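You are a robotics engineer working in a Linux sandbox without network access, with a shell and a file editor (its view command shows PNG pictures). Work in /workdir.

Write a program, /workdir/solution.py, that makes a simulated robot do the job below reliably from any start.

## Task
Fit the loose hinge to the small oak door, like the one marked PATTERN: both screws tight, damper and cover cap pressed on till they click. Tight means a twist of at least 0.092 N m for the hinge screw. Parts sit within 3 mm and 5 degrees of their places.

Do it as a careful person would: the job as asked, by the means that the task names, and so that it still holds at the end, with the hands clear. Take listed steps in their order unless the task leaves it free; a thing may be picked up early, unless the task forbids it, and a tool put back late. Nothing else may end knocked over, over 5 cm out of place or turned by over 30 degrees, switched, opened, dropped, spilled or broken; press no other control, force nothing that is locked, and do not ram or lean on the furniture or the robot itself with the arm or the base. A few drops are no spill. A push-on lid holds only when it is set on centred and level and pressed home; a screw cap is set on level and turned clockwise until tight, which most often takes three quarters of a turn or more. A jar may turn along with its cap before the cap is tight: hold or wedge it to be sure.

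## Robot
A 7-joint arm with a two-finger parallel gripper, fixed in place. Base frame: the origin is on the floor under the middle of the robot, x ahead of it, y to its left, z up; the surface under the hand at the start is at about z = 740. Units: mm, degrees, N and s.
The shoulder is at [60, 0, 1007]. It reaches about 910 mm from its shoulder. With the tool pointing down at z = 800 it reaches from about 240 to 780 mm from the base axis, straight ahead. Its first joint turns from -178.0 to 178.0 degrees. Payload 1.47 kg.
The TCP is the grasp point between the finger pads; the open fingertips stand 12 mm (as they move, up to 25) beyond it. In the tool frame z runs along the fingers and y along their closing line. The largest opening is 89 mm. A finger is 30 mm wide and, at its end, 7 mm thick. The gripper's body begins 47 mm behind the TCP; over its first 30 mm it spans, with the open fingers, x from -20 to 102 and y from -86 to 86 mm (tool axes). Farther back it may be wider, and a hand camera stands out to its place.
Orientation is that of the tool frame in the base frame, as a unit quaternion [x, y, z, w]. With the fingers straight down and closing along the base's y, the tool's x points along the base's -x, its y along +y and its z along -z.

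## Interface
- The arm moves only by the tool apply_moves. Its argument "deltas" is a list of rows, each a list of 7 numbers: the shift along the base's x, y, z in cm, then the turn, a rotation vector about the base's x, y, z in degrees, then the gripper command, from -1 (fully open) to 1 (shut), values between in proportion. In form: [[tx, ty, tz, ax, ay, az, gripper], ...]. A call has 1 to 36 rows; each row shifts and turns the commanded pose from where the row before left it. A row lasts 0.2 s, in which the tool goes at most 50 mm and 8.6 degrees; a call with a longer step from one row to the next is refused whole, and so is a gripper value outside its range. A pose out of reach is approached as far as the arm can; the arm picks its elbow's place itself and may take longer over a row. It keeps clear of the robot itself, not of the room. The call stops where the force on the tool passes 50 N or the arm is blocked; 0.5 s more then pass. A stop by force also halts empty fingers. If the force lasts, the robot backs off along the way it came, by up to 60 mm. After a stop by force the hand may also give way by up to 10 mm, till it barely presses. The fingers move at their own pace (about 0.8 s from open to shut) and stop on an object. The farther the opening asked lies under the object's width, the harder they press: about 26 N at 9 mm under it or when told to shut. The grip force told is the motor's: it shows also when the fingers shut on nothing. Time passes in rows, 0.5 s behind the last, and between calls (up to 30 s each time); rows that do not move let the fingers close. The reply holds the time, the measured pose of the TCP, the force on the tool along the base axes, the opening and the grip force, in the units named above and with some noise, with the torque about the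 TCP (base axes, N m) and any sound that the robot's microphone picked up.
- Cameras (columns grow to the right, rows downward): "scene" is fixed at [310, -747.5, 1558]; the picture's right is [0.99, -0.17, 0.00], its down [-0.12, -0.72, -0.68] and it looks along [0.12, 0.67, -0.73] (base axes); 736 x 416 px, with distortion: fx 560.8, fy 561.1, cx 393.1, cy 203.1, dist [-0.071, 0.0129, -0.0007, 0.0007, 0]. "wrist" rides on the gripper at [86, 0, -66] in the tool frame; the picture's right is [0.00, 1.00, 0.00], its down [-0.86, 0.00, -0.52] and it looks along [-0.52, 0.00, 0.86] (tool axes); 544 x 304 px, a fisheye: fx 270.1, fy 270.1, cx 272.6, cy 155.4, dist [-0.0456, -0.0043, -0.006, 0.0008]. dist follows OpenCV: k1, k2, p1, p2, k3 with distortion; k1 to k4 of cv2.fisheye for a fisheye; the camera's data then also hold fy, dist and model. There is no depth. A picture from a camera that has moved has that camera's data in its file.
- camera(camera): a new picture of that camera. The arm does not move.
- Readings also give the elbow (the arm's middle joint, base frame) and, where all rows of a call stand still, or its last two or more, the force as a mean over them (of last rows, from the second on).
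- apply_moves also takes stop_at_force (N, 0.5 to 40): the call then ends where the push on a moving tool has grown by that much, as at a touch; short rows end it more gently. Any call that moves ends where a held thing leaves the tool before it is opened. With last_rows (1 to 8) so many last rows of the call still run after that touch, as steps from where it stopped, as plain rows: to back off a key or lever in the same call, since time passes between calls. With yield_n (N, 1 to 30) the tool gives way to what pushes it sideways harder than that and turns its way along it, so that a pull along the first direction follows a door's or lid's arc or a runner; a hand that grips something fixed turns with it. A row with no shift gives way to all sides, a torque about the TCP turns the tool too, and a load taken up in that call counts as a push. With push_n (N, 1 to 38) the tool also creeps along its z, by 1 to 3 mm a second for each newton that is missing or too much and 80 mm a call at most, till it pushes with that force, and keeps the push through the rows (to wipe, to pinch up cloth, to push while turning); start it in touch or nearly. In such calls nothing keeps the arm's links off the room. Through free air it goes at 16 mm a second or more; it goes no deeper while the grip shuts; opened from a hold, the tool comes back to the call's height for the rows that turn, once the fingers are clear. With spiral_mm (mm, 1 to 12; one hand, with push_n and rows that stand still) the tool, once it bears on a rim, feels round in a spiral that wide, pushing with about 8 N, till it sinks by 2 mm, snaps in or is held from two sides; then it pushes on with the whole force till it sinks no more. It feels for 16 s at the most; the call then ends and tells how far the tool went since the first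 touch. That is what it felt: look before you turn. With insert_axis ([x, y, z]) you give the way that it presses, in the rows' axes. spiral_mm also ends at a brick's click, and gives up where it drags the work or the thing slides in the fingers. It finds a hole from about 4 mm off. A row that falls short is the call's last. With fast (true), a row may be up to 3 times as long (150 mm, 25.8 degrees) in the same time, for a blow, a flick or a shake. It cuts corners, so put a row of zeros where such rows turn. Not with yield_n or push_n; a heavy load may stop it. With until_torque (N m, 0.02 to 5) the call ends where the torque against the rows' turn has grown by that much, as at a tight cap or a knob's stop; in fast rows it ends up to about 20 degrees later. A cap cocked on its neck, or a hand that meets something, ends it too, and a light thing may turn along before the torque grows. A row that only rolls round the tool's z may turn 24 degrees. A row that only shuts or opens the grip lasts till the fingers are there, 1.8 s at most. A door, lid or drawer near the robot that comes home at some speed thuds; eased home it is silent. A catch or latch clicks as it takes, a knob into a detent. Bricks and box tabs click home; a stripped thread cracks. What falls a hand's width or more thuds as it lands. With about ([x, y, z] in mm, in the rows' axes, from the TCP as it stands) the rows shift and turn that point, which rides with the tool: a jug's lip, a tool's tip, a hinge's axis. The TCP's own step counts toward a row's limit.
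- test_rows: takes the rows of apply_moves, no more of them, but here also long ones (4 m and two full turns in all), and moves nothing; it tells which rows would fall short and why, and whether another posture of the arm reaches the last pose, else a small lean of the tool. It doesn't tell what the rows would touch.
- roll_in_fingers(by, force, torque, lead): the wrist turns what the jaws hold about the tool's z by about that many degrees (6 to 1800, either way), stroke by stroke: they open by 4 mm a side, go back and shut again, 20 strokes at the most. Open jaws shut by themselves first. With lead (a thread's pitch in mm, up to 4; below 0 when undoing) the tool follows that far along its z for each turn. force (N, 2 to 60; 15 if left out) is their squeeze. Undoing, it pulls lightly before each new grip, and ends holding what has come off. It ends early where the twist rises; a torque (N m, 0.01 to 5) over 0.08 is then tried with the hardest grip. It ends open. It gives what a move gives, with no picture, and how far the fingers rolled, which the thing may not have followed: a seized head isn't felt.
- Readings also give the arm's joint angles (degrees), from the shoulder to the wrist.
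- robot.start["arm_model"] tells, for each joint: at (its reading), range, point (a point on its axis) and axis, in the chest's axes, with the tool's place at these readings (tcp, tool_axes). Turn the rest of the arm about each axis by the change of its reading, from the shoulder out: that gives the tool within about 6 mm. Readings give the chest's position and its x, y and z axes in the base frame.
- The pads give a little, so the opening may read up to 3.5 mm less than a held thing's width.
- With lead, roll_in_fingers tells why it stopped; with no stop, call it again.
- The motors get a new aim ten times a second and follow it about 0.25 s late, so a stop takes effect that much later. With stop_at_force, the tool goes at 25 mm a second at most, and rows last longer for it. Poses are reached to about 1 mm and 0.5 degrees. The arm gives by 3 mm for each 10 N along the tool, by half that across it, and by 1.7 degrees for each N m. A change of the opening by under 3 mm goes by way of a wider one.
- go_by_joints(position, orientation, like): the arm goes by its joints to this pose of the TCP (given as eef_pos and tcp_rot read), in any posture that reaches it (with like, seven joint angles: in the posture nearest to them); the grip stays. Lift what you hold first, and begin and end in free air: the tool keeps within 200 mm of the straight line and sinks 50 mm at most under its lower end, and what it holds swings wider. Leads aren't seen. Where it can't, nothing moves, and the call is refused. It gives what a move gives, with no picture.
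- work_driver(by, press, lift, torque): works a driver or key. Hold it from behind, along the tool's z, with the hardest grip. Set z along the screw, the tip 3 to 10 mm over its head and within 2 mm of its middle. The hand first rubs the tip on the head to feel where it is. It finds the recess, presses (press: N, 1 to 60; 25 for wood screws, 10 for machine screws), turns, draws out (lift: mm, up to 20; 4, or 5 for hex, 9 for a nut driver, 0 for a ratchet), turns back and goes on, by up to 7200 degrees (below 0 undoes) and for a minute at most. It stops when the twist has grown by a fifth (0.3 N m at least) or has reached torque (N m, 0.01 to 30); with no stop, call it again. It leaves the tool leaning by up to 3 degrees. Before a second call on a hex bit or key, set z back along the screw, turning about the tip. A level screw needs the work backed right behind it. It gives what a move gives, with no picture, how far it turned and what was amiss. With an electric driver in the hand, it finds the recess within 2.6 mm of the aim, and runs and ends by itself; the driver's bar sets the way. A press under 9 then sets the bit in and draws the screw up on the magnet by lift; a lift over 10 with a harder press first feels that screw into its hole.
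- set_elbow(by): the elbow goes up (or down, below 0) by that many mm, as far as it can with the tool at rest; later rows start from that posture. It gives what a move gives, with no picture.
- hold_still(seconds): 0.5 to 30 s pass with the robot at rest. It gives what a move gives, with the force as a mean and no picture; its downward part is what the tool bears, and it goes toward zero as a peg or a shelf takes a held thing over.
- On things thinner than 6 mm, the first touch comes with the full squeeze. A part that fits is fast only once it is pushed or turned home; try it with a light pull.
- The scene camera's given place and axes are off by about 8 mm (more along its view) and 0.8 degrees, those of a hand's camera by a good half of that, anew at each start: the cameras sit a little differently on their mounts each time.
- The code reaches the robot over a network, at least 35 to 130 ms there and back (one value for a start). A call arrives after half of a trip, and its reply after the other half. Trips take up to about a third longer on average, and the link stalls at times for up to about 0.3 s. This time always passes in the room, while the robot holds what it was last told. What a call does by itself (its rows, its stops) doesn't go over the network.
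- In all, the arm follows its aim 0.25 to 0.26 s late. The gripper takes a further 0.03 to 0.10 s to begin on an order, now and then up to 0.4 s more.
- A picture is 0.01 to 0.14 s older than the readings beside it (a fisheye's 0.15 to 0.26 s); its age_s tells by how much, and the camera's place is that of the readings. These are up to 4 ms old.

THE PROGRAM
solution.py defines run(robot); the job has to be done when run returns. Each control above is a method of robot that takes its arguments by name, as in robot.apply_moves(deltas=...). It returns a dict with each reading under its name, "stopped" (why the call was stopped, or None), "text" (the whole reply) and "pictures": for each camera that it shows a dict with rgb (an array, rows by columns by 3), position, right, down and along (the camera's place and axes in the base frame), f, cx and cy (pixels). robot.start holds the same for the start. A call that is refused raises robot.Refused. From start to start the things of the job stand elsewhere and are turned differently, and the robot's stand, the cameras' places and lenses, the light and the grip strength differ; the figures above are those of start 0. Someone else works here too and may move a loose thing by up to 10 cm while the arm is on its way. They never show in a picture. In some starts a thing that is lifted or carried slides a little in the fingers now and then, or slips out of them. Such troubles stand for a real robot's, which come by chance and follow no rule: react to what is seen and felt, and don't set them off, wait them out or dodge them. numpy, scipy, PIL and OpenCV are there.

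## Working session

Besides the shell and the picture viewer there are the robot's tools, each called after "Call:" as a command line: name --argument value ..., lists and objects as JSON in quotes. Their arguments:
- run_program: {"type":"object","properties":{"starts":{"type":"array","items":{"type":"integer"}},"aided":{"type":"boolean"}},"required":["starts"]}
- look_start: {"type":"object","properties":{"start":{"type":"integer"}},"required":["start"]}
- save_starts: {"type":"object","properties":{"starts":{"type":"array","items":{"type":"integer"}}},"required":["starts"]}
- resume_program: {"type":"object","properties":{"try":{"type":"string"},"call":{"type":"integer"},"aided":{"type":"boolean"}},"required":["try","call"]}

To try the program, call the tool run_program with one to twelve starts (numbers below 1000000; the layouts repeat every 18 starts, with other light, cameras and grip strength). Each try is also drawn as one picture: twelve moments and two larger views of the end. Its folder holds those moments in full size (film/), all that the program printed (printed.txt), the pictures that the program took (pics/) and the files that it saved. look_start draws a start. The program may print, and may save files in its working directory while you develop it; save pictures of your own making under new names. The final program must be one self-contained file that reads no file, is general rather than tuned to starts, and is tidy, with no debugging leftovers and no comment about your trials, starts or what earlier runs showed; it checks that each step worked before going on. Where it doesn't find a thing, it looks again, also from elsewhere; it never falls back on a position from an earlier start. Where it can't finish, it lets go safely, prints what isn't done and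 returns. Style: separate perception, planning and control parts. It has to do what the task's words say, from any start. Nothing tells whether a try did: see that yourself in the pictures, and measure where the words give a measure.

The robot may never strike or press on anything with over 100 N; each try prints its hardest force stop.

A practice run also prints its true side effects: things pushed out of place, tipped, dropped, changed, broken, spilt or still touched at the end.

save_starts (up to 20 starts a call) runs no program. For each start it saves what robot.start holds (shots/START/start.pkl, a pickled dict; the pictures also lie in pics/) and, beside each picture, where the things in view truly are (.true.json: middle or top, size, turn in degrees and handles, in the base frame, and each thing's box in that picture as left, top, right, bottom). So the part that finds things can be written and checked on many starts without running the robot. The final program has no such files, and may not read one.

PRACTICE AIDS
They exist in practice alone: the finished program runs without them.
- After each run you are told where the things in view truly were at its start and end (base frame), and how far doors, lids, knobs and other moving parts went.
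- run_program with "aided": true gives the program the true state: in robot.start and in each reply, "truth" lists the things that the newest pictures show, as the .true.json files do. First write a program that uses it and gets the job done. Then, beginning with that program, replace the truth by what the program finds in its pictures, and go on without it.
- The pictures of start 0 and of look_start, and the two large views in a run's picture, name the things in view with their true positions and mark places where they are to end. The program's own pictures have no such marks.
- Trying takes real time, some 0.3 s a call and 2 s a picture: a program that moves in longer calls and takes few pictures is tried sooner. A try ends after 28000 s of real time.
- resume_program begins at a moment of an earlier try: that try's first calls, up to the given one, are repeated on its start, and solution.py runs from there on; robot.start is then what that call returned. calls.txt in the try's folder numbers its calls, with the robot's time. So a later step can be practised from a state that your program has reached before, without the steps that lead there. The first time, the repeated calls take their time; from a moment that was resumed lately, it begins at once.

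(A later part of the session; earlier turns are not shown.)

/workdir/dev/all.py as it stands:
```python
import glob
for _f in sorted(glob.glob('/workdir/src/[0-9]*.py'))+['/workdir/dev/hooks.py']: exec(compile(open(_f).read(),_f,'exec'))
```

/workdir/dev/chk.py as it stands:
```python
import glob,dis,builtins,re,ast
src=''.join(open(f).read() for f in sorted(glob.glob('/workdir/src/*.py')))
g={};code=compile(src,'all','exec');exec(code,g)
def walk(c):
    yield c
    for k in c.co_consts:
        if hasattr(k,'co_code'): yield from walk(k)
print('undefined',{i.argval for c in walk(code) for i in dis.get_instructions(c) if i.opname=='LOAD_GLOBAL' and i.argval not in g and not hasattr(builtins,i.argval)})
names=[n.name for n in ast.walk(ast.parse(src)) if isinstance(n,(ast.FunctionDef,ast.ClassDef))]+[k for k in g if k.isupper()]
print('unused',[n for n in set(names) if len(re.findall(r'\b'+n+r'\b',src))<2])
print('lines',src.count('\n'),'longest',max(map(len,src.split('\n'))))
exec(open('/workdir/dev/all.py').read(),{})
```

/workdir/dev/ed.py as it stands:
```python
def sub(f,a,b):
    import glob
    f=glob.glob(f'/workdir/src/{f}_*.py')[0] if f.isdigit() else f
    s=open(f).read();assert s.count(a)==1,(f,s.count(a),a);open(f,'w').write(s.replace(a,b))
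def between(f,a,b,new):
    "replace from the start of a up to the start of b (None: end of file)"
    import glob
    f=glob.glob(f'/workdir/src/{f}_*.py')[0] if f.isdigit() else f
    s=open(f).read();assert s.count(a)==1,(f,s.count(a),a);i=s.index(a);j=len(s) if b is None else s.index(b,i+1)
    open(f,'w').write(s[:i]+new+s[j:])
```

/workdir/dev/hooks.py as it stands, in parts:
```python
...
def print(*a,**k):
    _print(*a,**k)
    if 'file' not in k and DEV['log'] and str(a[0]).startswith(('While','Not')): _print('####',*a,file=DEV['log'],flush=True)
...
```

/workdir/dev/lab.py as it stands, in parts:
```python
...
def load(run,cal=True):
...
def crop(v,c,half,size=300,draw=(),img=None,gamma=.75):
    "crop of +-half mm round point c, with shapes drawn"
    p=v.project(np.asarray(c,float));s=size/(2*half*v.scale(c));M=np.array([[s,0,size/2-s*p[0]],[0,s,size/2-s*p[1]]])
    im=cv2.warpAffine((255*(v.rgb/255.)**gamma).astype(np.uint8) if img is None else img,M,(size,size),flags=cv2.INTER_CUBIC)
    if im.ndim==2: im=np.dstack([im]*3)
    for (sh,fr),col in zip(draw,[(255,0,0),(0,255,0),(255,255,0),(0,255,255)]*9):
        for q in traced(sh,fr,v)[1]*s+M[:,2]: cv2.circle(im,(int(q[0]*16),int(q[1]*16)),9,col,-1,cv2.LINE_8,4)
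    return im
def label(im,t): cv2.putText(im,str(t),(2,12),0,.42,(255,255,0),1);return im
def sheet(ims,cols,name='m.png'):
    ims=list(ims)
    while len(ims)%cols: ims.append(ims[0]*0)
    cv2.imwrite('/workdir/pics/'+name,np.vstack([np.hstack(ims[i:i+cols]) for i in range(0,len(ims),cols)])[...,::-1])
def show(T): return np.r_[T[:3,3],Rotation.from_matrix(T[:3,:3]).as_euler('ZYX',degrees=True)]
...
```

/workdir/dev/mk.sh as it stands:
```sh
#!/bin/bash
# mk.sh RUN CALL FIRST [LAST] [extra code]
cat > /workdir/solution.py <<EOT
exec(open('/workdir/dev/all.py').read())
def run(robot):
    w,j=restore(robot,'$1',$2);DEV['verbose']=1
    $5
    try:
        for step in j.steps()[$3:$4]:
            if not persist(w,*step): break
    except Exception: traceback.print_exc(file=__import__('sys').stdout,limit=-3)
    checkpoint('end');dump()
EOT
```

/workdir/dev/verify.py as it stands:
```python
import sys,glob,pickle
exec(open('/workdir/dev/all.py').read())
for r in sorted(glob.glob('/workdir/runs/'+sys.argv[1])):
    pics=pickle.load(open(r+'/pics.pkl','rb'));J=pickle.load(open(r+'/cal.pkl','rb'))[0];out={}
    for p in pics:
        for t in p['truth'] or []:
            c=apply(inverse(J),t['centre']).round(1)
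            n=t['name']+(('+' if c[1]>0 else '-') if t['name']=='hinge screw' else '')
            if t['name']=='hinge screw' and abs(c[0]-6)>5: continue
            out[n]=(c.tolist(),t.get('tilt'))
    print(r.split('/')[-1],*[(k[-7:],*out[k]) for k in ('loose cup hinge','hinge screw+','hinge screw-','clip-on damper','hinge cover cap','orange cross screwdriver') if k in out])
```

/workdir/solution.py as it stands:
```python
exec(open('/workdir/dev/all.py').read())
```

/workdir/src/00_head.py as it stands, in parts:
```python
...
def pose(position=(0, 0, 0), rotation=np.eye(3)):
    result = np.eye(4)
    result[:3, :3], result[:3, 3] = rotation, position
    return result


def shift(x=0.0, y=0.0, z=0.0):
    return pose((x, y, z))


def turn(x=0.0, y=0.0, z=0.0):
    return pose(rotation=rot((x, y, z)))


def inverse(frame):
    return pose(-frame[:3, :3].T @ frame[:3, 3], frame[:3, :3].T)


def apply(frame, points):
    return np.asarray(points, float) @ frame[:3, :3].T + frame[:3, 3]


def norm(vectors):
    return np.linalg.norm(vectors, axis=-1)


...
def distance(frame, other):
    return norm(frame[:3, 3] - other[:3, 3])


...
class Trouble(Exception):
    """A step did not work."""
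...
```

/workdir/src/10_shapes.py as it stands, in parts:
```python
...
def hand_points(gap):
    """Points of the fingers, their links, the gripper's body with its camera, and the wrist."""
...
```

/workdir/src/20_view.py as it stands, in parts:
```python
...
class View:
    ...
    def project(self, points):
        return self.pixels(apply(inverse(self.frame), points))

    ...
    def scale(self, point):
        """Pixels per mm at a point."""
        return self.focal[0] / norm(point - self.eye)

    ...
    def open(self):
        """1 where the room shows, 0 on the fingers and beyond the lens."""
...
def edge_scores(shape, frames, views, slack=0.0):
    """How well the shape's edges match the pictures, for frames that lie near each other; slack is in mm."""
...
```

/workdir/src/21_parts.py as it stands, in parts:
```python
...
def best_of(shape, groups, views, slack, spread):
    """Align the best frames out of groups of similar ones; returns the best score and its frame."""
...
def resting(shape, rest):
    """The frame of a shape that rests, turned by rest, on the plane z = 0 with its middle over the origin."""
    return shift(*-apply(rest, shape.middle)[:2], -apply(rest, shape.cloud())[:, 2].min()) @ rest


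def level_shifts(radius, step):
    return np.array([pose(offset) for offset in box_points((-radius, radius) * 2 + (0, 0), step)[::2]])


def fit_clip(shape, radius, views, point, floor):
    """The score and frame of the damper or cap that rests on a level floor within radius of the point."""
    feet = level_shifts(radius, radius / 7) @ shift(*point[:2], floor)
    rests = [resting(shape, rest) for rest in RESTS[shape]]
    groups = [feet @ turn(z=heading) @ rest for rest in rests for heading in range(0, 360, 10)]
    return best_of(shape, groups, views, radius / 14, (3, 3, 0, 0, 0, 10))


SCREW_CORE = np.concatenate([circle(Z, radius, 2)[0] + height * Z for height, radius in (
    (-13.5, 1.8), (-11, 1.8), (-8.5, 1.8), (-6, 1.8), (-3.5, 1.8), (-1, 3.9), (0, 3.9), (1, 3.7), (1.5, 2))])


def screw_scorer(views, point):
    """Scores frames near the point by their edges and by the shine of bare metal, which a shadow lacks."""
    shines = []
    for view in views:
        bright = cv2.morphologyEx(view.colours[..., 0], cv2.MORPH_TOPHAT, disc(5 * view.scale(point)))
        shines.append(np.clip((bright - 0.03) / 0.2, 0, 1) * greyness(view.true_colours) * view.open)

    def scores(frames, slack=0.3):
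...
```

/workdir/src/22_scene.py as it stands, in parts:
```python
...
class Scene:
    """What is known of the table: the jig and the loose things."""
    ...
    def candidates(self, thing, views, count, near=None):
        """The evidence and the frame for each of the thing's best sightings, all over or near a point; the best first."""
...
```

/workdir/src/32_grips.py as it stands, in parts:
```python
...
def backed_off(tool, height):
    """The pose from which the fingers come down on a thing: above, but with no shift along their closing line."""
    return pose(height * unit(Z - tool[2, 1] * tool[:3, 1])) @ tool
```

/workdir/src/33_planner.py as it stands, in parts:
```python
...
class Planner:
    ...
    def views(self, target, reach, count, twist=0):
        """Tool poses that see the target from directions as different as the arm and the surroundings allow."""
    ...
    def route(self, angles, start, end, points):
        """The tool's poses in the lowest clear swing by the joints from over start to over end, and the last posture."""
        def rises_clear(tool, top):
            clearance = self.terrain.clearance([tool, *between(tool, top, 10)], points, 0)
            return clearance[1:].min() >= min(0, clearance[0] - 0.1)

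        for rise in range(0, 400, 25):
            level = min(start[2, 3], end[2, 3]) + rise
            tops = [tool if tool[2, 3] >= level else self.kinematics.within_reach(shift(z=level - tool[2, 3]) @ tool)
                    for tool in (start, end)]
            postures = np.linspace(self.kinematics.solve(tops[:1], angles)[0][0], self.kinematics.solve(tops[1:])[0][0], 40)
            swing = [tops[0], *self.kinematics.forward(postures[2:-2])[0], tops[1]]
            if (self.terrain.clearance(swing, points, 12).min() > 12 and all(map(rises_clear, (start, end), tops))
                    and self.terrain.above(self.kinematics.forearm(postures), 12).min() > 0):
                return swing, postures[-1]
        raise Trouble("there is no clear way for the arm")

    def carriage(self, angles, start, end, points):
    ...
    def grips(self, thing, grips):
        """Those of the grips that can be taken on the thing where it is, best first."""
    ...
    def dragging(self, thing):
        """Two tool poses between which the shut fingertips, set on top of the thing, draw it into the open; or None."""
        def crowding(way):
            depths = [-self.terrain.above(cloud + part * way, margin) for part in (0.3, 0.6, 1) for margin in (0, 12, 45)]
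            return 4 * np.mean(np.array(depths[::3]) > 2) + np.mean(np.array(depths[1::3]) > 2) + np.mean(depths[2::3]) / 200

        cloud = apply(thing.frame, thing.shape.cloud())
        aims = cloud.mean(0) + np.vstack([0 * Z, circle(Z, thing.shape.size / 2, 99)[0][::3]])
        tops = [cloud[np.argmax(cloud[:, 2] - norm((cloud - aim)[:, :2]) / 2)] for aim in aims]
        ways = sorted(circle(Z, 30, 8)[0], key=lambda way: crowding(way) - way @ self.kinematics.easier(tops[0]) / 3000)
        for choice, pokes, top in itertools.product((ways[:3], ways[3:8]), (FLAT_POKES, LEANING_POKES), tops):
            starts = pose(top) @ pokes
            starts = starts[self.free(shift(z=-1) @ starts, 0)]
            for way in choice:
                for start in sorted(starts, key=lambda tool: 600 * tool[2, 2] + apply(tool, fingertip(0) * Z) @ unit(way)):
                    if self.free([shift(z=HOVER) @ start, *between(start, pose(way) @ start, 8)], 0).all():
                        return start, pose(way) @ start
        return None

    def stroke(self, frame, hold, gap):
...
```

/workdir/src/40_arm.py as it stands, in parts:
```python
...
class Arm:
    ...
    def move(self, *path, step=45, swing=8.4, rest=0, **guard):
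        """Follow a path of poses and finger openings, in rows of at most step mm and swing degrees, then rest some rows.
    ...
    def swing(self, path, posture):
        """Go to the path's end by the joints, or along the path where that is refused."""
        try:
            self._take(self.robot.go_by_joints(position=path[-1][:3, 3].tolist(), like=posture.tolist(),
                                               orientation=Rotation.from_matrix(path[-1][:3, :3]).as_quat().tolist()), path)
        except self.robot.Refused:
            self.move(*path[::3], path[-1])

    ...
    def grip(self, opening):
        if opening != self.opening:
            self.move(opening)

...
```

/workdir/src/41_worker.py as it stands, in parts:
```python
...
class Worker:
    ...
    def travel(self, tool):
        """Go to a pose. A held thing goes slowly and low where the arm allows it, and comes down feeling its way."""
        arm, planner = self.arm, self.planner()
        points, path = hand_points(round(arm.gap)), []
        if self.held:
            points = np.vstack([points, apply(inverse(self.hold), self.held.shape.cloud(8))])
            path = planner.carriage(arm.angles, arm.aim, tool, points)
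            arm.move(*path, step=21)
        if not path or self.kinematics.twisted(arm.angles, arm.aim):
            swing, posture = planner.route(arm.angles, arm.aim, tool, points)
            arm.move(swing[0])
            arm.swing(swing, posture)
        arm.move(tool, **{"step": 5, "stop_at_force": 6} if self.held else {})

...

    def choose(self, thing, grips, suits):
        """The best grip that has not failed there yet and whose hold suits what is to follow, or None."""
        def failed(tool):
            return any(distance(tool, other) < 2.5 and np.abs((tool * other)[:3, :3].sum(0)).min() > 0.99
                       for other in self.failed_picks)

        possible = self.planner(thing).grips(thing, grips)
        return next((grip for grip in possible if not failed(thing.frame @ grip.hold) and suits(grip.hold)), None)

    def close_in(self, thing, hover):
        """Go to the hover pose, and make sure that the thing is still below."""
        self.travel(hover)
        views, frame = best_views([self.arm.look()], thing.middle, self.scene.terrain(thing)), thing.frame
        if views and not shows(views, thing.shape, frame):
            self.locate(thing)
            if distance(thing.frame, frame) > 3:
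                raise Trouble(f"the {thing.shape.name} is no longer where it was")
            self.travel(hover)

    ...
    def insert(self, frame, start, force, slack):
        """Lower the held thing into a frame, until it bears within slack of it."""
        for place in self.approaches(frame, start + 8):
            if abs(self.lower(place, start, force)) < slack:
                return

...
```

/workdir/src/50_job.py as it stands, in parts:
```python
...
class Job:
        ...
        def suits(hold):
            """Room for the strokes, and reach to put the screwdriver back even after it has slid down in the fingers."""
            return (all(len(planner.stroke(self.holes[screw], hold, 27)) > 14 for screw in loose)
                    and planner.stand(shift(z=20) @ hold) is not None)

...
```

```bash
cd /workdir; python3 dev/verify.py '061_*' | cut -c1-260; grep -B12 -A2 "no clear way" runs/061_start136/log.txt | cut -c1-200
```

```text
061_start113 ('p hinge', [-36.3, 0.6, 35.6], 0) (' screw+', [6.1, 24.7, 27.6], 0) (' screw-', [6.1, -23.4, 27.6], 0) (' damper', [-22.2, 0.6, 54.6], 0) ('ver cap', [-69.6, -0.1, 50.6], 0) ('wdriver', [35.1, -130.2, 92.6], 0)
061_start118 ('p hinge', [-36.1, 0.2, 36.0], 0) (' screw+', [6.9, 24.2, 28.0], 0) (' screw-', [5.9, -23.8, 28.0], 0) (' damper', [-22.1, 0.2, 55.0], 0) ('ver cap', [-69.1, 1.2, 51.0], 0) ('wdriver', [37.0, -129.7, 93.0], 1)
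061_start124 ('p hinge', [-36.2, 0.3, 35.5], 0) (' screw+', [6.8, 24.4, 27.5], 0) (' screw-', [5.8, -23.6, 27.5], 0) (' damper', [-22.2, 0.3, 54.5], 0) ('ver cap', [-69.2, 0.3, 50.5], 0) ('wdriver', [34.9, -128.6, 92.5], 2)
061_start125 ('p hinge', [-36.3, 0.1, 35.7], 0) (' screw+', [5.6, 24.2, 27.7], 0) (' screw-', [5.7, -23.8, 27.7], 0) (' damper', [-22.3, 0.2, 54.7], 0) ('ver cap', [-69.3, 1.1, 50.7], 0) ('wdriver', [35.7, -130.8, 92.7], 1)
061_start126 ('p hinge', [-36.2, -0.2, 35.8], 0) (' screw+', [6.8, 23.8, 27.8], 0) (' screw-', [5.8, -24.2, 27.8], 0) (' damper', [-22.2, -0.2, 54.8], 0) ('ver cap', [-69.2, -0.2, 50.8], 0) ('wdriver', [34.8, -130.2, 92.8], 1)
061_start127 ('p hinge', [-35.6, 0.6, 35.6], 0) (' screw+', [6.1, 24.0, 27.6], 0) (' screw-', [6.1, -24.1, 27.6], 0) (' damper', [-22.9, 0.6, 54.6], 0) ('ver cap', [-69.5, 0.6, 50.6], 0) ('wdriver', [37.3, -130.1, 92.6], 1)
061_start128 ('p hinge', [-36.2, 0.4, 35.9], 0) (' screw+', [6.8, 24.4, 27.9], 0) (' screw-', [5.8, -23.6, 27.9], 0) (' damper', [-22.2, 0.4, 54.9], 0) ('ver cap', [-69.2, 0.4, 50.9], 0) ('wdriver', [36.9, -130.6, 92.9], 1)
061_start129 ('p hinge', [-36.6, -0.1, 36.2], 0) (' screw+', [6.4, 23.9, 28.2], 0) (' screw-', [6.4, -24.1, 28.2], 0) (' damper', [-22.6, -0.1, 55.2], 0) ('ver cap', [-69.6, 0.9, 51.2], 0) ('wdriver', [35.4, -129.1, 93.2], 1)
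061_start130 ('p hinge', [-36.3, 0.3, 35.7], 0) (' screw+', [6.7, 24.3, 27.7], 0) (' screw-', [6.7, -23.7, 27.7], 0) (' damper', [-22.3, 0.3, 54.7], 0) ('ver cap', [-69.3, 0.3, 50.7], 0) ('wdriver', [34.7, -129.7, 92.7], 1)
061_start131 ('p hinge', [-35.6, -0.5, 35.5], 0) (' screw+', [6.1, 24.3, 27.5], 0) (' screw-', [6.1, -23.8, 27.5], 0) (' damper', [-22.9, -0.5, 54.5], 0) ('ver cap', [-69.6, -0.5, 50.5], 0) ('wdriver', [35.2, -129.1, 92.5], 0)
061_start132 ('p hinge', [-36.2, 0.4, 36.1], 0) (' screw+', [6.8, 24.4, 28.1], 0) (' screw-', [6.8, -23.6, 28.1], 0) (' damper', [-22.2, 0.4, 55.1], 0) ('ver cap', [-69.2, 0.4, 51.1], 0) ('wdriver', [36.7, -129.7, 93.1], 1)
061_start136 ('p hinge', [-36.3, 0.1, 35.7], 0) (' screw+', [6.7, 24.1, 27.7], 0) (' screw-', [6.7, -23.9, 27.7], 0) (' damper', [-22.3, 0.1, 54.7], 0) ('ver cap', [-69.3, 0.1, 50.7], 0) ('wdriver', [36.7, -130.9, 92.7], 1)
203 344.9 apply 1 [0.0, 0.0, 0.0, 0.0, 0.0, 0.0]  -> [107.8, -112.6, 123.0] hd 15 F [0.35, -0.29, 0.19] Mz 0.02 gap 88.9 q [-21, 41, -2, 76, -12, 58, -31] 
205 346.5 apply 3 [0.0, 0.0, 98.3, 0.0, 0.0, 0.0]  -> [108.3, -112.4, 222.6] hd 15 F [0.1, 0.2, 0.3] Mz 0.0 gap 88.9 q [-21, 38, -2, 66, -11, 72, -34] 
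206 348.6 go_by 1 [0, 0, 0, 0, 0, 0]  -> [82.1, -183.3, 221.4] hd -34 F [0.3, 0.0, 0.3] Mz -0.03 gap 88.9 q [-38, 51, 0, 43, 17, 88, -5] 
207 350.6 apply 3 [5.1, -3.2, -100.0, 0.0, 0.0, 0.0]  -> [87.5, -188.5, 120.6] hd -34 F [-0.2, 0.1, 0.1] Mz 0.02 gap 88.9 q [-38, 54, 0, 55, 17, 74, -9] 
208 351.4 apply 1 [0.0, 0.0, 0.0, 0.0, 0.0, 0.0]  -> [87.6, -188.6, 121.0] hd -34 F [-0.06, 0.14, -0.08] Mz 0.0 gap 88.9 q [-38, 54, 0, 55, 18, 74, -9] 
210 353.6 apply 3 [-10.2, 6.4, 121.1, 0.0, 0.0, 0.0]  -> [78.8, -180.1, 241.6] hd -34 F [0.1, -1.0, 0.0] Mz -0.02 gap 88.9 q [-38, 51, 0, 41, 17, 91, -4] 
211 358.0 go_by 1 [0, 0, 0, 0, 0, 0]  -> [98.6, -93.0, 242.6] hd -154 F [-0.2, 0.8, 0.6] Mz -0.01 gap 88.9 q [-9, 51, -7, 44, -29, 96, 140] 
212 359.9 apply 3 [0.0, 0.0, -125.0, 0.0, 0.0, 0.0]  -> [98.6, -91.9, 115.9] hd -154 F [-0.3, 0.5, 0.3] Mz 0.01 gap 88.9 q [-10, 53, -4, 61, -30, 80, 149] 
213 361.5 apply 1 [0.0, 0.0, 0.0, 0.0, 0.0, 0.0]  -> [97.3, -91.9, 114.8] hd -154 F [0.1, 0.08, 0.14] Mz 0.0 gap 88.9 q [-10, 53, -4, 61, -30, 80, 149] 
#### [214] examine screw at [  83. -143.    8.] 2.10 [-3.  0.  0.] mid [  82.7 -142.2    8.3] true [  82.7 -141.9    7.7] yaw -38 tilt 0
#### [214] grip screw (array([ 2.4,  1.4, 22.1, 30. , 20. , -0. ]), 9, 7, 25)
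215 363.9 apply 1 [0.0, 0.0, 0.0, 0.0, 0.0, 0.0]  -> [97.3, -91.7, 114.8] hd -154 F [0.09, -0.08, -0.18] Mz 0.0 gap 15.5 q [-10, 53, -4, 61, -30, 80, 149] 
#### While trying to set the second screw: there is no clear way for the arm.
216 365.5 apply 3 [0.0, 0.0, 0.0, 0.0, 0.0, 0.0]  -> [97.3, -91.8, 114.8] hd -154 F [-0.09, 0.08, -0.11] Mz 0.02 gap 15.5 q [-10, 53, -4, 61, -30, 80, 149] 
217 366.5 apply 1 [0.0, 0.0, 0.0, 0.0, 0.0, 0.0]  -> [97.3, -91.8, 114.8] hd -154 F [0.21, 0.2, -0.04] Mz 0.01 gap 23.7 q [-10, 53, -4, 61, -30, 80, 149] 
--
223 378.4 apply 1 [0.0, 0.0, 0.0, 0.0, 0.0, 0.0]  -> [70.2, -180.6, 122.5] hd -72 F [0.32, -0.21, 0.07] Mz 0.01 gap 88.7 q [-36, 42, 1, 76, 12, 58, 31] 
225 379.5 apply 2 [0.0, 0.0, 48.3, 0.0, 0.0, 0.0]  -> [70.3, -179.8, 171.3] hd -72 F [0.2, -1.1, -0.6] Mz -0.02 gap 88.7 q [-36, 39, 0, 73, 12, 65, 32] 
226 381.1 go_by 1 [0, 0, 0, 0, 0, 0]  -> [122.1, -121.5, 170.9] hd -24 F [-0.9, 0.2, -0.6] Mz 0.01 gap 88.7 q [-19, 52, -2, 49, -15, 81, 6] 
227 382.1 apply 2 [0.0, 0.0, -50.0, 0.0, 0.0, 0.0]  -> [122.3, -122.6, 121.4] hd -24 F [0.3, 0.0, 0.1] Mz 0.0 gap 88.7 q [-19, 54, -2, 55, -15, 74, 8] 
228 382.9 apply 1 [0.0, 0.0, 0.0, 0.0, 0.0, 0.0]  -> [122.3, -122.4, 121.5] hd -24 F [0.02, -0.16, -0.05] Mz 0.02 gap 88.7 q [-19, 54, -2, 55, -15, 74, 8] 
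230 385.0 apply 3 [-5.4, 2.6, 100.0, 0.0, 0.0, 0.0]  -> [116.9, -118.8, 219.3] hd -24 F [0.3, 0.3, 0.4] Mz 0.0 gap 88.7 q [-18, 51, -3, 44, -15, 88, 5] 
231 388.5 go_by 1 [0, 0, 0, 0, 0, 0]  -> [95.5, -104.5, 221.0] hd -109 F [0.4, -0.1, 0.3] Mz 0.0 gap 88.7 q [-12, 39, -4, 67, -29, 78, 100] 
232 389.4 apply 1 [0.0, 0.0, -28.2, 0.0, 0.0, 0.0]  -> [96.0, -105.3, 193.4] hd -109 F [0.2, 0.2, -0.7] Mz 0.0 gap 88.7 q [-12, 40, -5, 70, -29, 74, 102] 
233 390.2 apply 1 [0.0, 0.0, 0.0, 0.0, 0.0, 0.0]  -> [96.0, -105.4, 193.4] hd -109 F [0.39, -0.06, 0.13] Mz -0.01 gap 88.7 q [-12, 40, -5, 70, -29, 74, 102] 
#### [234] examine screw at [  83. -142.    8.] 2.05 [0. 0. 0.] mid [  82.7 -142.1    8.3] true [  82.7 -141.9    7.7] yaw -38 tilt 0
#### [234] grip screw (array([ 2.4,  1.4, 22.1, 30. , 20. , -0. ]), 9, 7, 25)
235 392.4 apply 1 [0.0, 0.0, 0.0, 0.0, 0.0, 0.0]  -> [96.0, -105.3, 193.4] hd -109 F [0.08, -0.02, 0.08] Mz 0.02 gap 15.5 q [-12, 40, -5, 70, -29, 74, 102] 
#### While trying to set the second screw: there is no clear way for the arm.
236 393.9 apply 3 [0.0, 0.0, 0.0, 0.0, 0.0, 0.0]  -> [96.0, -105.3, 193.4] hd -109 F [0.12, 0.18, -0.36] Mz 0.04 gap 15.5 q [-12, 40, -5, 70, -29, 74, 102] 
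237 394.9 apply 1 [0.0, 0.0, 0.0, 0.0, 0.0, 0.0]  -> [96.0, -105.3, 193.4] hd -109 F [0.09, 0.11, 0.01] Mz 0.02 gap 23.5 q [-12, 40, -5, 70, -29, 74, 102] 
```

```bash
cd /workdir && grep '####' runs/061_start129/log.txt | sed -n '/press the damper/,$p' | grep -v "grip damper None" | cut -c6-170 | head -110
```

```text
[466] == press the damper on clock 1028.1 real 1167
[475] examine damper at [212. 409.  10.] 1.63 [-148.3    0.     0. ] mid [212.  409.   10.1] true [212.5 408.8  10.2] yaw 121 tilt 0
[475] grip damper (array([ -1.2,   0. ,  30.2, 180. ,  10. ,   0. ]), 24, 16, 10)
[479] shows damper True 0.79 mid [212.  409.   10.1] true [212.5 408.8  10.2] yaw 121 tilt 0
While trying to press the damper on: it slipped out of the fingers.
[497] examine damper at [ 95. 218.  35.] 0.39 [ 5.6  0.  90. ] mid [112.8 250.   42.3] true [113.5 270.9  16.2] yaw 90 tilt 90
[509] cands damper 1.17 [114. 260.  12.]
[520] examine damper at [113. 260.  12.] 1.06 [ 80.2   0.  -90. ] mid [112.  267.6  11.9] true [113.5 270.9  16.2] yaw 90 tilt 90
[550] cands damper 0.95 [112. 270.  12.] 0.63 [112. 261.  22.] 0.52 [112. 272.  12.] 0.26 [-48. 150.  24.]
[561] examine damper at [112. 270.  12.] 0.93 [-173.8    0.    90. ] mid [107.8 270.4  11.9] true [113.5 270.9  16.2] yaw 90 tilt 90
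[570] examine damper at [112. 261.  22.] 1.03 [ 82.4  -0.  -90. ] mid [112.6 270.6  11.9] true [113.5 270.9  16.2] yaw 90 tilt 90
[581] examine damper at [112. 272.  12.] 0.95 [-172.2    0.    90. ] mid [109.  270.9  11.9] true [113.5 270.9  16.2] yaw 90 tilt 90
[592] examine damper at [-48. 150.  24.] none true [113.5 270.9  16.2] yaw 90 tilt 90
[622] cands damper 0.87 [114. 276.  12.] 0.70 [119. 255.  22.] 0.59 [114. 276.  12.] 0.49 [-36. 215.  24.]
[633] examine damper at [114. 276.  12.] 0.98 [-173.3    0.    90. ] mid [108.1 270.9  11.9] true [113.5 270.9  16.2] yaw 90 tilt 90
[642] examine damper at [119. 255.  22.] 1.02 [ 79.3   0.  -90. ] mid [111.7 267.9  11.9] true [113.5 270.9  16.2] yaw 90 tilt 90
[653] examine damper at [114. 276.  12.] 0.99 [-171.6    0.    90. ] mid [108.8 271.   11.9] true [113.5 270.9  16.2] yaw 90 tilt 90
[664] examine damper at [-36. 215.  24.] none true [113.5 270.9  16.2] yaw 90 tilt 90
[664] drag damper (0, 59)
While trying to press the damper on: the fingers did not get down to the damper.
[680] examine damper at [112. 268.  12.] 0.93 [ 84.2  -0.  -90. ] mid [112.7 277.   11.9] true [113.5 269.9  16.2] yaw 90 tilt 90
[692] cands damper 1.07 [112. 267.  12.] 0.73 [113. 258.  24.]
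[701] examine damper at [112. 267.  12.] 1.06 [ 90.3   0.  -90. ] mid [112.7 266.6  11.9] true [113.5 269.9  16.2] yaw 90 tilt 90
[710] examine damper at [113. 258.  24.] 1.08 [-102.1   -0.   -90. ] mid [110.9 265.2  11.9] true [113.5 269.9  16.2] yaw 90 tilt 90
[740] cands damper 0.93 [111. 269.  12.] 0.63 [ 97. 250.  22.] 0.55 [111. 269.  12.] 0.26 [-49. 153.  24.]
[749] examine damper at [111. 269.  12.] 1.02 [ 82.7  -0.  -90. ] mid [113.1 276.8  11.9] true [113.5 269.9  16.2] yaw 90 tilt 90
[758] examine damper at [ 97. 250.  22.] 1.06 [89.6  0.  90. ] mid [112.5 265.1  11.9] true [113.5 269.9  16.2] yaw 90 tilt 90
[767] examine damper at [111. 269.  12.] 0.64 [-94.6   0.   90. ] mid [113.9 261.9  11.9] true [113.5 269.9  16.2] yaw 90 tilt 90
[776] examine damper at [-49. 153.  24.] none true [113.5 269.9  16.2] yaw 90 tilt 90
[806] cands damper 0.93 [113. 275.  12.] 0.61 [112. 274.  12.] 0.27 [ 84. 255.  42.] 0.22 [-34. 156.  22.]
[815] examine damper at [113. 275.  12.] 1.05 [-85.8  -0.   90. ] mid [113.4 260.4  11.9] true [113.5 269.9  16.2] yaw 90 tilt 90
[824] examine damper at [113. 274.  12.] 1.07 [-94.2   0.    0. ] mid [112.7 258.6  10.1] true [113.5 269.9  16.2] yaw 90 tilt 90
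[833] examine damper at [ 84. 255.  42.] 1.17 [89.1  0.  90. ] mid [112.7 269.   11.9] true [113.5 269.9  16.2] yaw 90 tilt 90
[844] examine damper at [-34. 156.  22.] none true [113.5 269.9  16.2] yaw 90 tilt 90
[844] drag damper (0, 137)
While trying to press the damper on: the fingers did not get down to the damper.
[862] examine damper at [113. 269.  12.] 1.12 [-88.5   0.  -90. ] mid [114.4 260.9  11.9] true [113.5 269.9  16.2] yaw 90 tilt 90
[874] cands damper 1.10 [113. 276.  12.]
[883] examine damper at [113. 276.  12.] 1.08 [-95.4   0.    0. ] mid [112.6 258.5  10.1] true [113.5 269.9  16.2] yaw 90 tilt 90
[913] cands damper 0.98 [113. 275.  12.] 0.71 [113. 275.  12.] 0.67 [114. 260.  24.] 0.52 [113. 275.  12.]
[922] examine damper at [113. 275.  12.] 1.12 [91.7 -0.  90. ] mid [113.9 275.8  11.9] true [113.5 269.9  16.2] yaw 90 tilt 90
[931] examine damper at [113. 275.  12.] 1.07 [101.9   0.  -90. ] mid [114.6 274.9  11.9] true [113.5 269.9  16.2] yaw 90 tilt 90
[940] examine damper at [114. 260.  24.] 1.08 [ 81.1  -0.  -90. ] mid [112.5 267.   11.9] true [113.5 269.9  16.2] yaw 90 tilt 90
[949] examine damper at [113. 275.  12.] 1.05 [91.6 -0.  90. ] mid [113.8 275.6  11.9] true [113.5 269.9  16.2] yaw 90 tilt 90
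[979] cands damper 0.98 [110. 268.  12.] 0.67 [114. 260.  22.] 0.60 [139. 268.  12.] 0.29 [-41. 156.  24.]
[988] examine damper at [110. 268.  12.] 1.04 [ -93.1    0.  -180. ] mid [113.2 261.9  10.1] true [113.5 269.9  16.2] yaw 90 tilt 90
[997] examine damper at [114. 260.  22.] 0.97 [ 91.1   0.  -90. ] mid [111.1 263.3  11.9] true [113.5 269.9  16.2] yaw 90 tilt 90
[1006] examine damper at [139. 268.  12.] 0.96 [ 88.3  -0.  -90. ] mid [111.5 263.2  11.9] true [113.5 269.9  16.2] yaw 90 tilt 90
[1017] examine damper at [-41. 156.  24.] none true [113.5 269.9  16.2] yaw 90 tilt 90
[1017] grip damper (array([   5.2,   19.2,   10.3, -160. ,    1.6,   90.6]), 21, 12, 104)
[1023] shows damper False 0.17 mid [113.9 275.8  11.9] true [113.5 269.9  16.2] yaw 90 tilt 90
[1034] examine damper at [114. 276.  12.] 1.06 [93. -0. 90.] mid [111.8 276.6  11.9] true [113.5 269.9  16.2] yaw 90 tilt 90
[1046] cands damper 1.02 [112. 277.  12.] 0.71 [114. 276.  10.]
[1055] examine damper at [112. 277.  12.] 1.17 [-85.9   0.  -90. ] mid [114.3 260.9  11.9] true [113.5 269.9  16.2] yaw 90 tilt 90
[1064] examine damper at [113. 275.  10.] 1.14 [-94.9   0.   90. ] mid [111.8 262.3  11.9] true [113.5 269.9  16.2] yaw 90 tilt 90
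[1094] cands damper 0.96 [112. 270.  12.] 0.59 [112. 271.  12.] 0.27 [-48. 147.  24.]
[1103] examine damper at [112. 270.  12.] 1.05 [178.5   0.  -90. ] mid [120.9 266.4  11.9] true [113.5 269.9  16.2] yaw 90 tilt 90
[1112] examine damper at [111. 271.  12.] 1.03 [ -1.7   0.  180. ] mid [ 96.6 278.3  10.1] true [113.5 269.9  16.2] yaw 90 tilt 90
[1121] examine damper at [-48. 147.  24.] none true [113.5 269.9  16.2] yaw 90 tilt 90
[1151] cands damper 0.88 [106. 268.  10.] 0.61 [118. 251.  22.] 0.59 [106. 268.  10.] 0.34 [-49. 158.  22.]
[1160] examine damper at [106. 268.  10.] 1.02 [-80.6   0.  -90. ] mid [124.7 260.8  11.9] true [113.5 269.9  16.2] yaw 90 tilt 90
[1169] examine damper at [118. 251.  22.] 0.94 [-179.2  -90.     0. ] mid [113.5 251.3  21.9] true [113.5 269.9  16.2] yaw 90 tilt 90
[1178] examine damper at [106. 268.  10.] 1.03 [-83.9   0.  -90. ] mid [127.8 260.8  11.9] true [113.5 269.9  16.2] yaw 90 tilt 90
[1187] examine damper at [-49. 158.  22.] none true [113.5 269.9  16.2] yaw 90 tilt 90
[1197] lower damper 12.1 [  0.78 -12.09] 
[1210] examine damper at [-68. 332.  24.] 1.54 [-71.5   0.  -90. ] mid [-66.5 326.2  11.9] true [-66.5 325.9  12.2] yaw 13 tilt 90
[1210] grip damper (array([  8. , -19.2,  28.6,  90. , -55. ,   0. ]), 44, 14, 35)
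[1214] shows damper True 0.87 mid [-66.5 326.2  11.9] true [-66.5 325.9  12.2] yaw 13 tilt 90
[1220] lower damper 0.7 [ 1.02 -0.47] 
[1233] examine damper at [-67. 332.  11.] 1.57 [141.3   0.    0. ] mid [-67.2 332.1  10.1] true [-66.5 331.9  10.2] yaw 51 tilt 0
[1233] grip damper (array([ -1.2,   0. ,  30.2, 180. ,  10. ,   0. ]), 24, 16, 10)
[1237] shows damper True 0.83 mid [-67.2 332.1  10.1] true [-66.5 331.9  10.2] yaw 51 tilt 0
[1243] shows damper True 0.83 mid [-22.6  -0.2  78.3] true [-22.6  -0.1  79.2] yaw -91 tilt 0
[1245] lower damper -0.1 [0.42 0.24] snap
[1255] shows damper True 0.77 mid [-23.1  -0.2  54.4] true [-22.6  -0.1  55.2] yaw -91 tilt 0
[1256] == press the cover cap on clock 2163.4 real 2385
[1267] examine cover cap at [-139.  109.    6.] 1.65 [137.4   0.    0. ] mid [-138.1  108.9    6.1] true [-138.6  108.9    6.2] yaw 47 tilt 0
[1267] grip cover cap (array([  0.,   0.,  27., 180.,   0.,   0.]), 24, 16, 0)
[1273] shows cover cap True 0.76 mid [-138.1  108.9    6.1] true [-138.6  108.9    6.2] yaw 47 tilt 0
[1280] shows cover cap True 0.49 mid [-69.2   1.5  74.7] true [-68.6   1.9  75.2] yaw -91 tilt 0
[1282] lower cover cap 0.1 [-0.53  0.4 ] snap
[1292] shows cover cap True 0.74 mid [-70.1   0.4  50.2] true [-69.6   0.9  51.2] yaw -91 tilt 0
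[1293] == withdraw clock 2213.6 real 2438
[1296] real 2442
```

```bash
cd /workdir && cat > dev/t55.py <<'E'
import sys;sys.path.insert(0,'dev')
from lab import *
V,jig=load('runs/061_start129')
c=apply(jig,(113.5,270.9,16.2))
vs=[v for v in V if 509<v.p['call']<=520 or 550<v.p['call']<=581][:8]
sheet([label(crop(v,c,45),v.p['call']) for v in vs],4)
E
python3 dev/t55.py
```

```text
(no output)
```

View /workdir/pics/m.png

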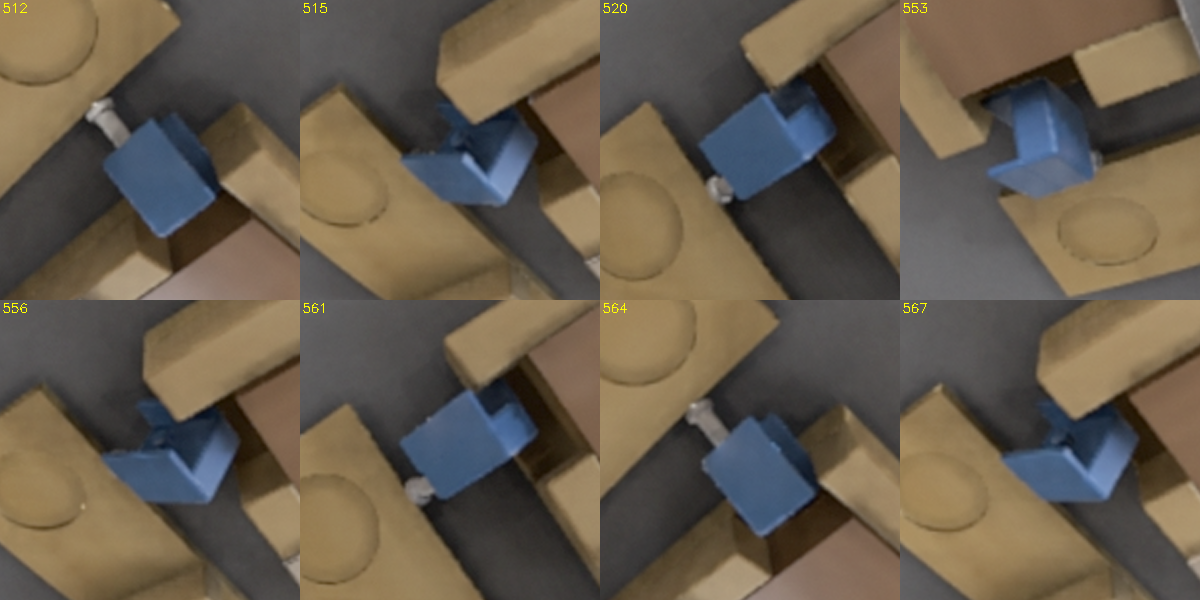

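```bash
cd /workdir && cat > dev/t56.py <<'E'
import sys;sys.path.insert(0,'dev')
from lab import *
def fit2(shape, radius, views, point, floor,N=12):
    feet = level_shifts(radius, radius / 7) @ shift(*point[:2], floor)
    def group(heading,rest): return feet@turn(z=heading)@resting(shape,rest)
    opts=[(h,r) for r in RESTS[shape] for h in range(0,360,10)]
    t0=time.time()
    G=[group(*o) for o in opts]
    lv=best_of(shape,G,views,radius/14,(3,3,0,0,0,10));t1=time.time()
    sc=[edge_scores(shape,g,views,radius/14).max() for g in G]
    out=[]
    for N in (12,30,180):
        top=[opts[i] for i in np.argsort(sc)[::-1][:N]]
        G2=[group(h,turn(*a*ax)@r) for h,r in top for ax in (X,Y) for a in (-36,-24,-12,12,24,36)]
        out.append(best_of(shape,G2,views,radius/14,(3,3,2,8,8,10)))
    return [lv]+out,t1-t0
V,jig=load('runs/061_start129')
c=apply(jig,(113.5,270.4,16.2))
vs=[v for v in V if 509<v.p['call']<=1017 and 'locate' in v.tag and 'leads' not in v.tag and norm(v.project(c)-v.centre)<45]
from multiprocessing import Pool
def f(i):
    R,t=fit2(DAMPER,14,vs[i:i+3],apply(jig,(112,266,12)),jig[2,3])
    return vs[i].p['call'],'%.1fs'%t,*['%.2f e%.1f %s|'%(s,norm(apply(f,DAMPER.middle)-c),show(inverse(jig)@f)[3:].round()) for s,f in R]
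for r in Pool(2).map(f,range(0,min(len(vs)-2,42),3)): print(*r)
E
time OMP_NUM_THREADS=1 OPENBLAS_NUM_THREADS=1 python3 dev/t56.py
```

```text
512 2.0s 0.26 e5.4 [ 80.   0. -90.]| 0.72 e0.8 [ 90.  34. -90.]| 0.71 e0.8 [ 90.  34. -90.]| 0.72 e0.8 [ 90.  34. -90.]|
553 1.9s 0.17 e8.5 [88.  0.  0.]| 0.48 e0.3 [91. 35. 93.]| 0.77 e0.3 [ 89.  34. -90.]| 0.77 e0.3 [ 89.  34. -90.]|
564 2.0s 0.26 e5.5 [ 81.  -0. -90.]| 0.71 e0.3 [ 90.  33. -90.]| 0.71 e0.3 [ 90.  33. -90.]| 0.71 e0.3 [ 90.  33. -90.]|
573 1.9s 0.17 e6.8 [-172.    0.   90.]| 0.50 e0.2 [92. 34. 93.]| 0.75 e0.2 [ 90.  34. -89.]| 0.75 e0.2 [ 90.  34. -89.]|
625 2.0s 0.20 e6.6 [-171.    0.   90.]| 0.75 e0.2 [ 90.  34. -89.]| 0.75 e0.2 [ 90.  34. -89.]| 0.75 e0.2 [ 90.  34. -89.]|
636 1.9s 0.21 e5.1 [ 79.  -0. -90.]| 0.76 e0.7 [ 90.  34. -90.]| 0.76 e0.7 [ 90.  34. -90.]| 0.76 e0.7 [ 90.  34. -90.]|
645 2.1s 0.20 e6.8 [-172.    0.   90.]| 0.77 e0.2 [ 90.  34. -89.]| 0.77 e0.3 [ 90.  34. -89.]| 0.77 e0.3 [ 90.  34. -89.]|
674 1.9s 0.26 e9.6 [83.  0.  0.]| 0.65 e0.3 [ 89.  33. -90.]| 0.65 e0.3 [ 89.  33. -90.]| 0.65 e0.3 [ 89.  33. -90.]|
695 1.7s 0.30 e19.9 [-91.   0.   0.]| 0.71 e0.5 [ 90.  33. -92.]| 0.71 e0.5 [ 90.  33. -92.]| 0.71 e0.5 [ 90.  33. -92.]|
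704 1.8s 0.27 e7.3 [-102.   -0.  -90.]| 0.76 e0.9 [ 90.  34. -90.]| 0.76 e0.9 [ 90.  34. -90.]| 0.76 e0.9 [ 90.  34. -90.]|
743 1.9s 0.26 e7.8 [ 82.  -0. -90.]| 0.65 e0.5 [ 89.  32. -88.]| 0.65 e0.5 [ 89.  32. -88.]| 0.65 e0.5 [ 89.  32. -88.]|
752 1.9s 0.31 e6.9 [90.  0. 90.]| 0.72 e0.1 [ 90.  35. -88.]| 0.72 e0.1 [ 90.  35. -88.]| 0.72 e0.1 [ 90.  35. -88.]|
761 1.8s 0.31 e10.3 [-85.   0. -90.]| 0.61 e0.5 [ 90.  35. -90.]| 0.61 e0.5 [ 90.  35. -90.]| 0.61 e0.5 [ 90.  35. -90.]|
809 1.7s 0.30 e11.0 [-85.   0. -90.]| 0.74 e0.2 [ 90.  35. -89.]| 0.74 e0.2 [ 90.  35. -89.]| 0.74 e0.2 [ 90.  35. -89.]|
real	3m59.175s
user	6m59.047s
sys	0m3.344s
```

```bash
cd /workdir && cp -r src src_old7 && cat dev/t52.py && python3 - <<'E'
import sys;sys.path.insert(0,'dev')
from ed import *
between('21','def fit_clip','SCREW_CORE =','''def fit_clip(shape, radius, views, point, floor):
    """The score and frame of the damper or cap that rests on the floor within radius of the point.

    Where close views fit no level rest, it may be propped up on something.
    """
    feet, slack = level_shifts(radius, radius / 7) @ shift(*point[:2], floor), radius / 14
    groups = [feet @ turn(z=heading) @ resting(shape, rest) for rest in RESTS[shape] for heading in range(0, 360, 10)]
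    level = best_of(shape, groups, views, slack, (3, 3, 0, 0, 0, 10))
    if level[0] > 0.55 or views[0].scale(point) < 1.1:
        return level
    groups.sort(key=lambda frames: -edge_scores(shape, frames, views, slack).max())
    rests = [frames[0, :3, :3] for frames in groups[:30]]
    groups = [feet @ resting(shape, pose(rotation=rot(lean * axis) @ rest))
              for rest in rests for axis in rest.T if abs(axis[2]) < 0.5 for lean in (-36, -24, -12, 12, 24, 36)]
    score, propped = best_of(shape, groups, views, slack, (3, 3, 2, 8, 8, 10))
    return max(level, (score - 0.15, propped), key=score_of)


''')
E
cat > dev/t57.py <<'E'
import sys;sys.path.insert(0,'dev')
from lab import *
import re
from multiprocessing import Pool
def f(run):
    V,jig=load(run);out=[]
    for m in re.finditer(r'\[(\d+)\] examine (damper|cover cap) at \[(.*?)\] (\S+)(.*)',open(run+'/log.txt').read()):
        vs=[v for v in V if v.p['call']<=int(m[1])][-3:];s=Scene(jig);T=s.parts+[s.driver]
        for t,fr in zip(T,vs[-1].p['frames']): t.frame=fr
        t=s.damper if m[2]=='damper' else s.cap;t0=time.time()
        r=s.candidates(t,vs,3,apply(jig,np.array(m[3].split(),float)))
        tr=[q for v in vs for q in v.truth if m[2] in q['name']]
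        new='%.2f'%r[0][0] if r else 'none'
        if new!=m[4] and not(r and m[4]!='none' and abs(r[0][0]-float(m[4]))<.02): out.append((run[5:],m[1],m[2],m[4],'->',new,show(inverse(jig)@r[0][1])[3:].round() if r else '','err %.1f'%norm(apply(r[0][1],t.shape.middle)-tr[-1]['centre']) if r and tr else '','%.0fs'%(time.time()-t0)))
        if int(m[1])>700 and '129' in run: break
    return out
for o in Pool(2).imap(f,sorted(glob.glob('runs/05[27]_*')+glob.glob('runs/061_*'))):
    for r in o: print(*r,flush=True)
E
time OMP_NUM_THREADS=1 OPENBLAS_NUM_THREADS=1 python3 dev/t57.py
```

```text
# replay every close-up examination of the screwdriver
import sys,re;sys.path.insert(0,'dev')
from lab import *
res=[];t0=time.time();n=0
for r in sorted(glob.glob('runs/03[5-9]*')+glob.glob('runs/0[45]*')):
    if not os.path.exists(r+'/pics.pkl'): continue
    ex=re.findall(r'#### \[(\d+)\] examine screwdriver at \[(.*?)\].*true \[(.*?)\] yaw \S+ tilt (\d+)',open(r+'/log.txt').read())
    ex=[(int(c),np.array(a.split(),float),np.array(t.split(),float),int(k)) for c,a,t,k in ex]
    ex=[e for e in ex if norm(e[1]-e[2])<70];n+=1
    ex=list({tuple(e[2].round(-1)):e for e in ex if e[3]>3 or e[2][2]>96 or n%8==0}.values())[:5]
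    if not ex: continue
    V,jig=load(r)
    for c,a,t,tilt in ex:
        vs=[v for v in V if v.p['call']<=c][-3:];s=Scene(jig)
        for th,f in zip(s.parts+[s.driver],vs[-1].p['frames']): th.frame=f
        out=s.candidates(s.driver,vs,3,apply(jig,a))
        if out: f=out[0][1];txt='%.2f err %4.1f dtilt %3.0f'%(out[0][0],norm(apply(inverse(jig)@f,(0,0,87))-t),angle_between(f[:3,2],Z)-min(tilt,180-tilt))
        else: txt='none'
        print('%-12s %4d %-16s t%3d'%(r[5:],c,t.round().astype(int).tolist(),tilt),txt,flush=True)
print(time.time()-t0)
061_start129 520 damper 1.06 -> 1.37 [ 90.  34. -90.] err 1.0 22s
061_start129 561 damper 0.93 -> 1.39 [ 89.  34. -90.] err 0.6 15s
061_start129 570 damper 1.03 -> 1.37 [ 90.  33. -90.] err 0.6 14s
061_start129 581 damper 0.95 -> 1.39 [ 90.  34. -89.] err 0.5 15s
061_start129 633 damper 0.98 -> 1.39 [ 90.  34. -89.] err 0.5 15s
061_start129 642 damper 1.02 -> 1.41 [ 90.  34. -90.] err 0.9 21s
061_start129 653 damper 0.99 -> 1.40 [ 90.  34. -89.] err 0.6 14s
061_start129 680 damper 0.93 -> 1.23 [ 89.  33. -90.] err 0.7 14s
061_start129 701 damper 1.06 -> 1.31 [ 90.  34. -92.] err 1.0 14s
real	4m27.020s
user	6m42.794s
sys	0m1.454s
```

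```bash
cd /workdir && python3 - <<'E'
import sys;sys.path.insert(0,'dev')
from ed import *
between('41','    def choose','    def close_in','''    def choose(self, thing, grips, suits):
        """The best grip that has not failed there yet, that the arm can get to and whose hold suits what follows; or None."""
        def usable(grip):
            tool, points = thing.frame @ grip.hold, hand_points(grip.width + grip.spare)
            failed = any(distance(tool, other) < 2.5 and np.abs((tool * other)[:3, :3].sum(0)).min() > 0.99
                         for other in self.failed_picks)
            return not failed and suits(grip.hold) and planner.route(arm.angles, arm.aim, backed_off(tool, grip.hover), points)

        arm, planner = self.arm, self.planner()
        return next(filter(usable, self.planner(thing).grips(thing, grips)), None)

''')
sub('41','''            swing, posture = planner.route(arm.angles, arm.aim, tool, points)
            arm.move(swing[0])
            arm.swing(swing, posture)
''','''            if not (route := planner.route(arm.angles, arm.aim, tool, points)):
                raise Trouble("there is no clear way for the arm")
            arm.swing(*route)
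''')
sub('33','''        raise Trouble("there is no clear way for the arm")
''','''        return None
''')
sub('33','''The tool's poses in the lowest clear swing by the joints from over start to over end, and the last posture.''','''The poses in the lowest clear swing by the joints from over start to over end, with the last posture; or None.''')
sub('40','''        """Go to the path's end by the joints, or along the path where that is refused."""
''','''        """Go to the path's start, and on to its end by the joints, or along the path where that is refused."""
        self.move(path[0])
''')
E
python3 dev/chk.py; dev/mk.sh 061_start129 466 7 8 "w.arm.aim=w.arm.tool;w.arm.opening=89;DEV['call']=497;w.scene.damper.frame=w.scene.jig@shift(100,260,8)"
```

```text
undefined set()
unused []
lines 1931 longest 130
```

Call:
resume_program --try "061_start129" --call 497 --aided true

```text
start 129: the program ran to its end; ended at 10541 s after 4784 calls; force stops 0; side effects: none; picture: runs/062_start129/film.png
truly, at the start (base frame, mm): loose cup hinge middle [435.0, 267.0, 751.0], turned -104.0 degrees; hinge screw middle [642.0, 261.0, 748.0], turned -17.0 degrees; hinge screw middle [723.0, 194.0, 748.0], turned -67.0 degrees; clip-on damper middle [266.0, 617.0, 750.0], turned -149.0 degrees; hinge cover cap middle [566.0, 266.0, 746.0], turned 137.0 degrees
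truly, at the end (base frame, mm): loose cup hinge middle [675.0, 368.0, 776.0], turned -1.0 degrees; hinge screw middle [651.0, 411.0, 768.0], turned -83.0 degrees; hinge screw middle [699.0, 411.0, 768.0], turned -105.0 degrees; clip-on damper middle [405.0, 517.0, 756.0], turned -180.0 degrees; hinge cover cap middle [566.0, 266.0, 746.0], turned 137.0 degrees; orange cross screwdriver middle [804.0, 440.0, 833.0], turned 90.0 degrees
 damper at [112. 276.  12.] 1.21 [ 88.2  34.3 -90.7] mid [113.  270.1  16.6] true [112.5 269.9  16.2] yaw 90 tilt 90
[5088] grip damper None
[5088] grip damper None
[5088] grip damper None
[5088] grip damper None
[5088] drag damper (0, 90)
[5105] examine damper at [113. 285.  16.] 1.13 [-95.9   0.   90. ] mid [110.6 261.4  11.9] true [112.5 269.9  16.2] yaw 90 tilt 90
[5117] cands damper 1.17 [112. 260.  12.] 0.64 [112. 277.  12.]
[5126] examine damper at [112. 260.  12.] 1.36 [ 89.   34.9 -89.5] mid [112.7 270.3  16.1] true [112.5 269.9  16.2] yaw 90 tilt 90
[5126] grip damper None
[5126] grip damper None
[5126] grip damper None
[5126] grip damper None
[5126] drag damper (0, 90)
[5145] examine damper at [113. 285.  16.] 1.10 [ 83.5  -0.  -90. ] mid [112.2 276.4  11.9] true [112.5 269.9  16.2] yaw 90 tilt 90
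[5157] cands damper 1.18 [112. 276.  12.] 0.65 [112. 276.  12.]
[5166] examine damper at [112. 276.  12.] 1.31 [ 90.2  34.8 -88.7] mid [112.8 270.1  16. ] true [112.5 269.9  16.2] yaw 90 tilt 90
[5166] grip damper None
[5166] grip damper None
[5166] grip damper None
[5166] grip damper None
[5166] drag damper (0, 90)
[5183] examine damper at [113. 285.  16.] 1.12 [ 83.8  -0.  -90. ] mid [112.3 277.6  11.9] true [112.5 269.9  16.2] yaw 90 tilt 90
[5195] cands damper 1.17 [113. 276.  12.] 0.66 [113. 276.  12.]
[5204] examine damper at [113. 277.  12.] 1.29 [ 90.4  34.7 -88.7] mid [113.1 270.1  16.3] true [112.5 269.9  16.2] yaw 90 tilt 90
[5204] grip damper None
[5204] grip damper None
[5204] grip damper None
[5204] grip damper None
[5204] drag damper (0, 106)
[5221] examine damper at [109. 285.  17.] 1.12 [-99.2   0.   90. ] mid [111.1 266.5  11.9] true [112.5 269.9  16.2] yaw 90 tilt 90
[5233] cands damper 1.23 [112. 276.  12.] 0.74 [112. 276.  12.]
[5242] examine damper at [112. 276.  12.] 1.22 [ 88.3  34.5 -91.2] mid [113.3 270.   16.5] true [112.5 269.9  16.2] yaw 90 tilt 90
[5242] grip damper None
[5242] grip damper None
[5242] grip damper None
[5242] grip damper None
[5242] drag damper (0, 106)
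[5259] examine damper at [110. 285.  16.] 1.12 [ 88.9  -0.  -90. ] mid [112.1 276.6  11.9] true [112.5 269.9  16.2] yaw 90 tilt 90
[5271] cands damper 1.21 [112. 260.  12.] 0.71 [112. 277.  12.] 0.68 [-43. 147.  22.]
[5280] examine damper at [112. 260.  12.] 1.31 [ 89.1  34.8 -89.6] mid [113.  270.3  16. ] true [112.5 269.9  16.2] yaw 90 tilt 90
While trying to press the damper on: the damper does not come to lie well.
[5281] == end clock 10541.2 real 10354
```

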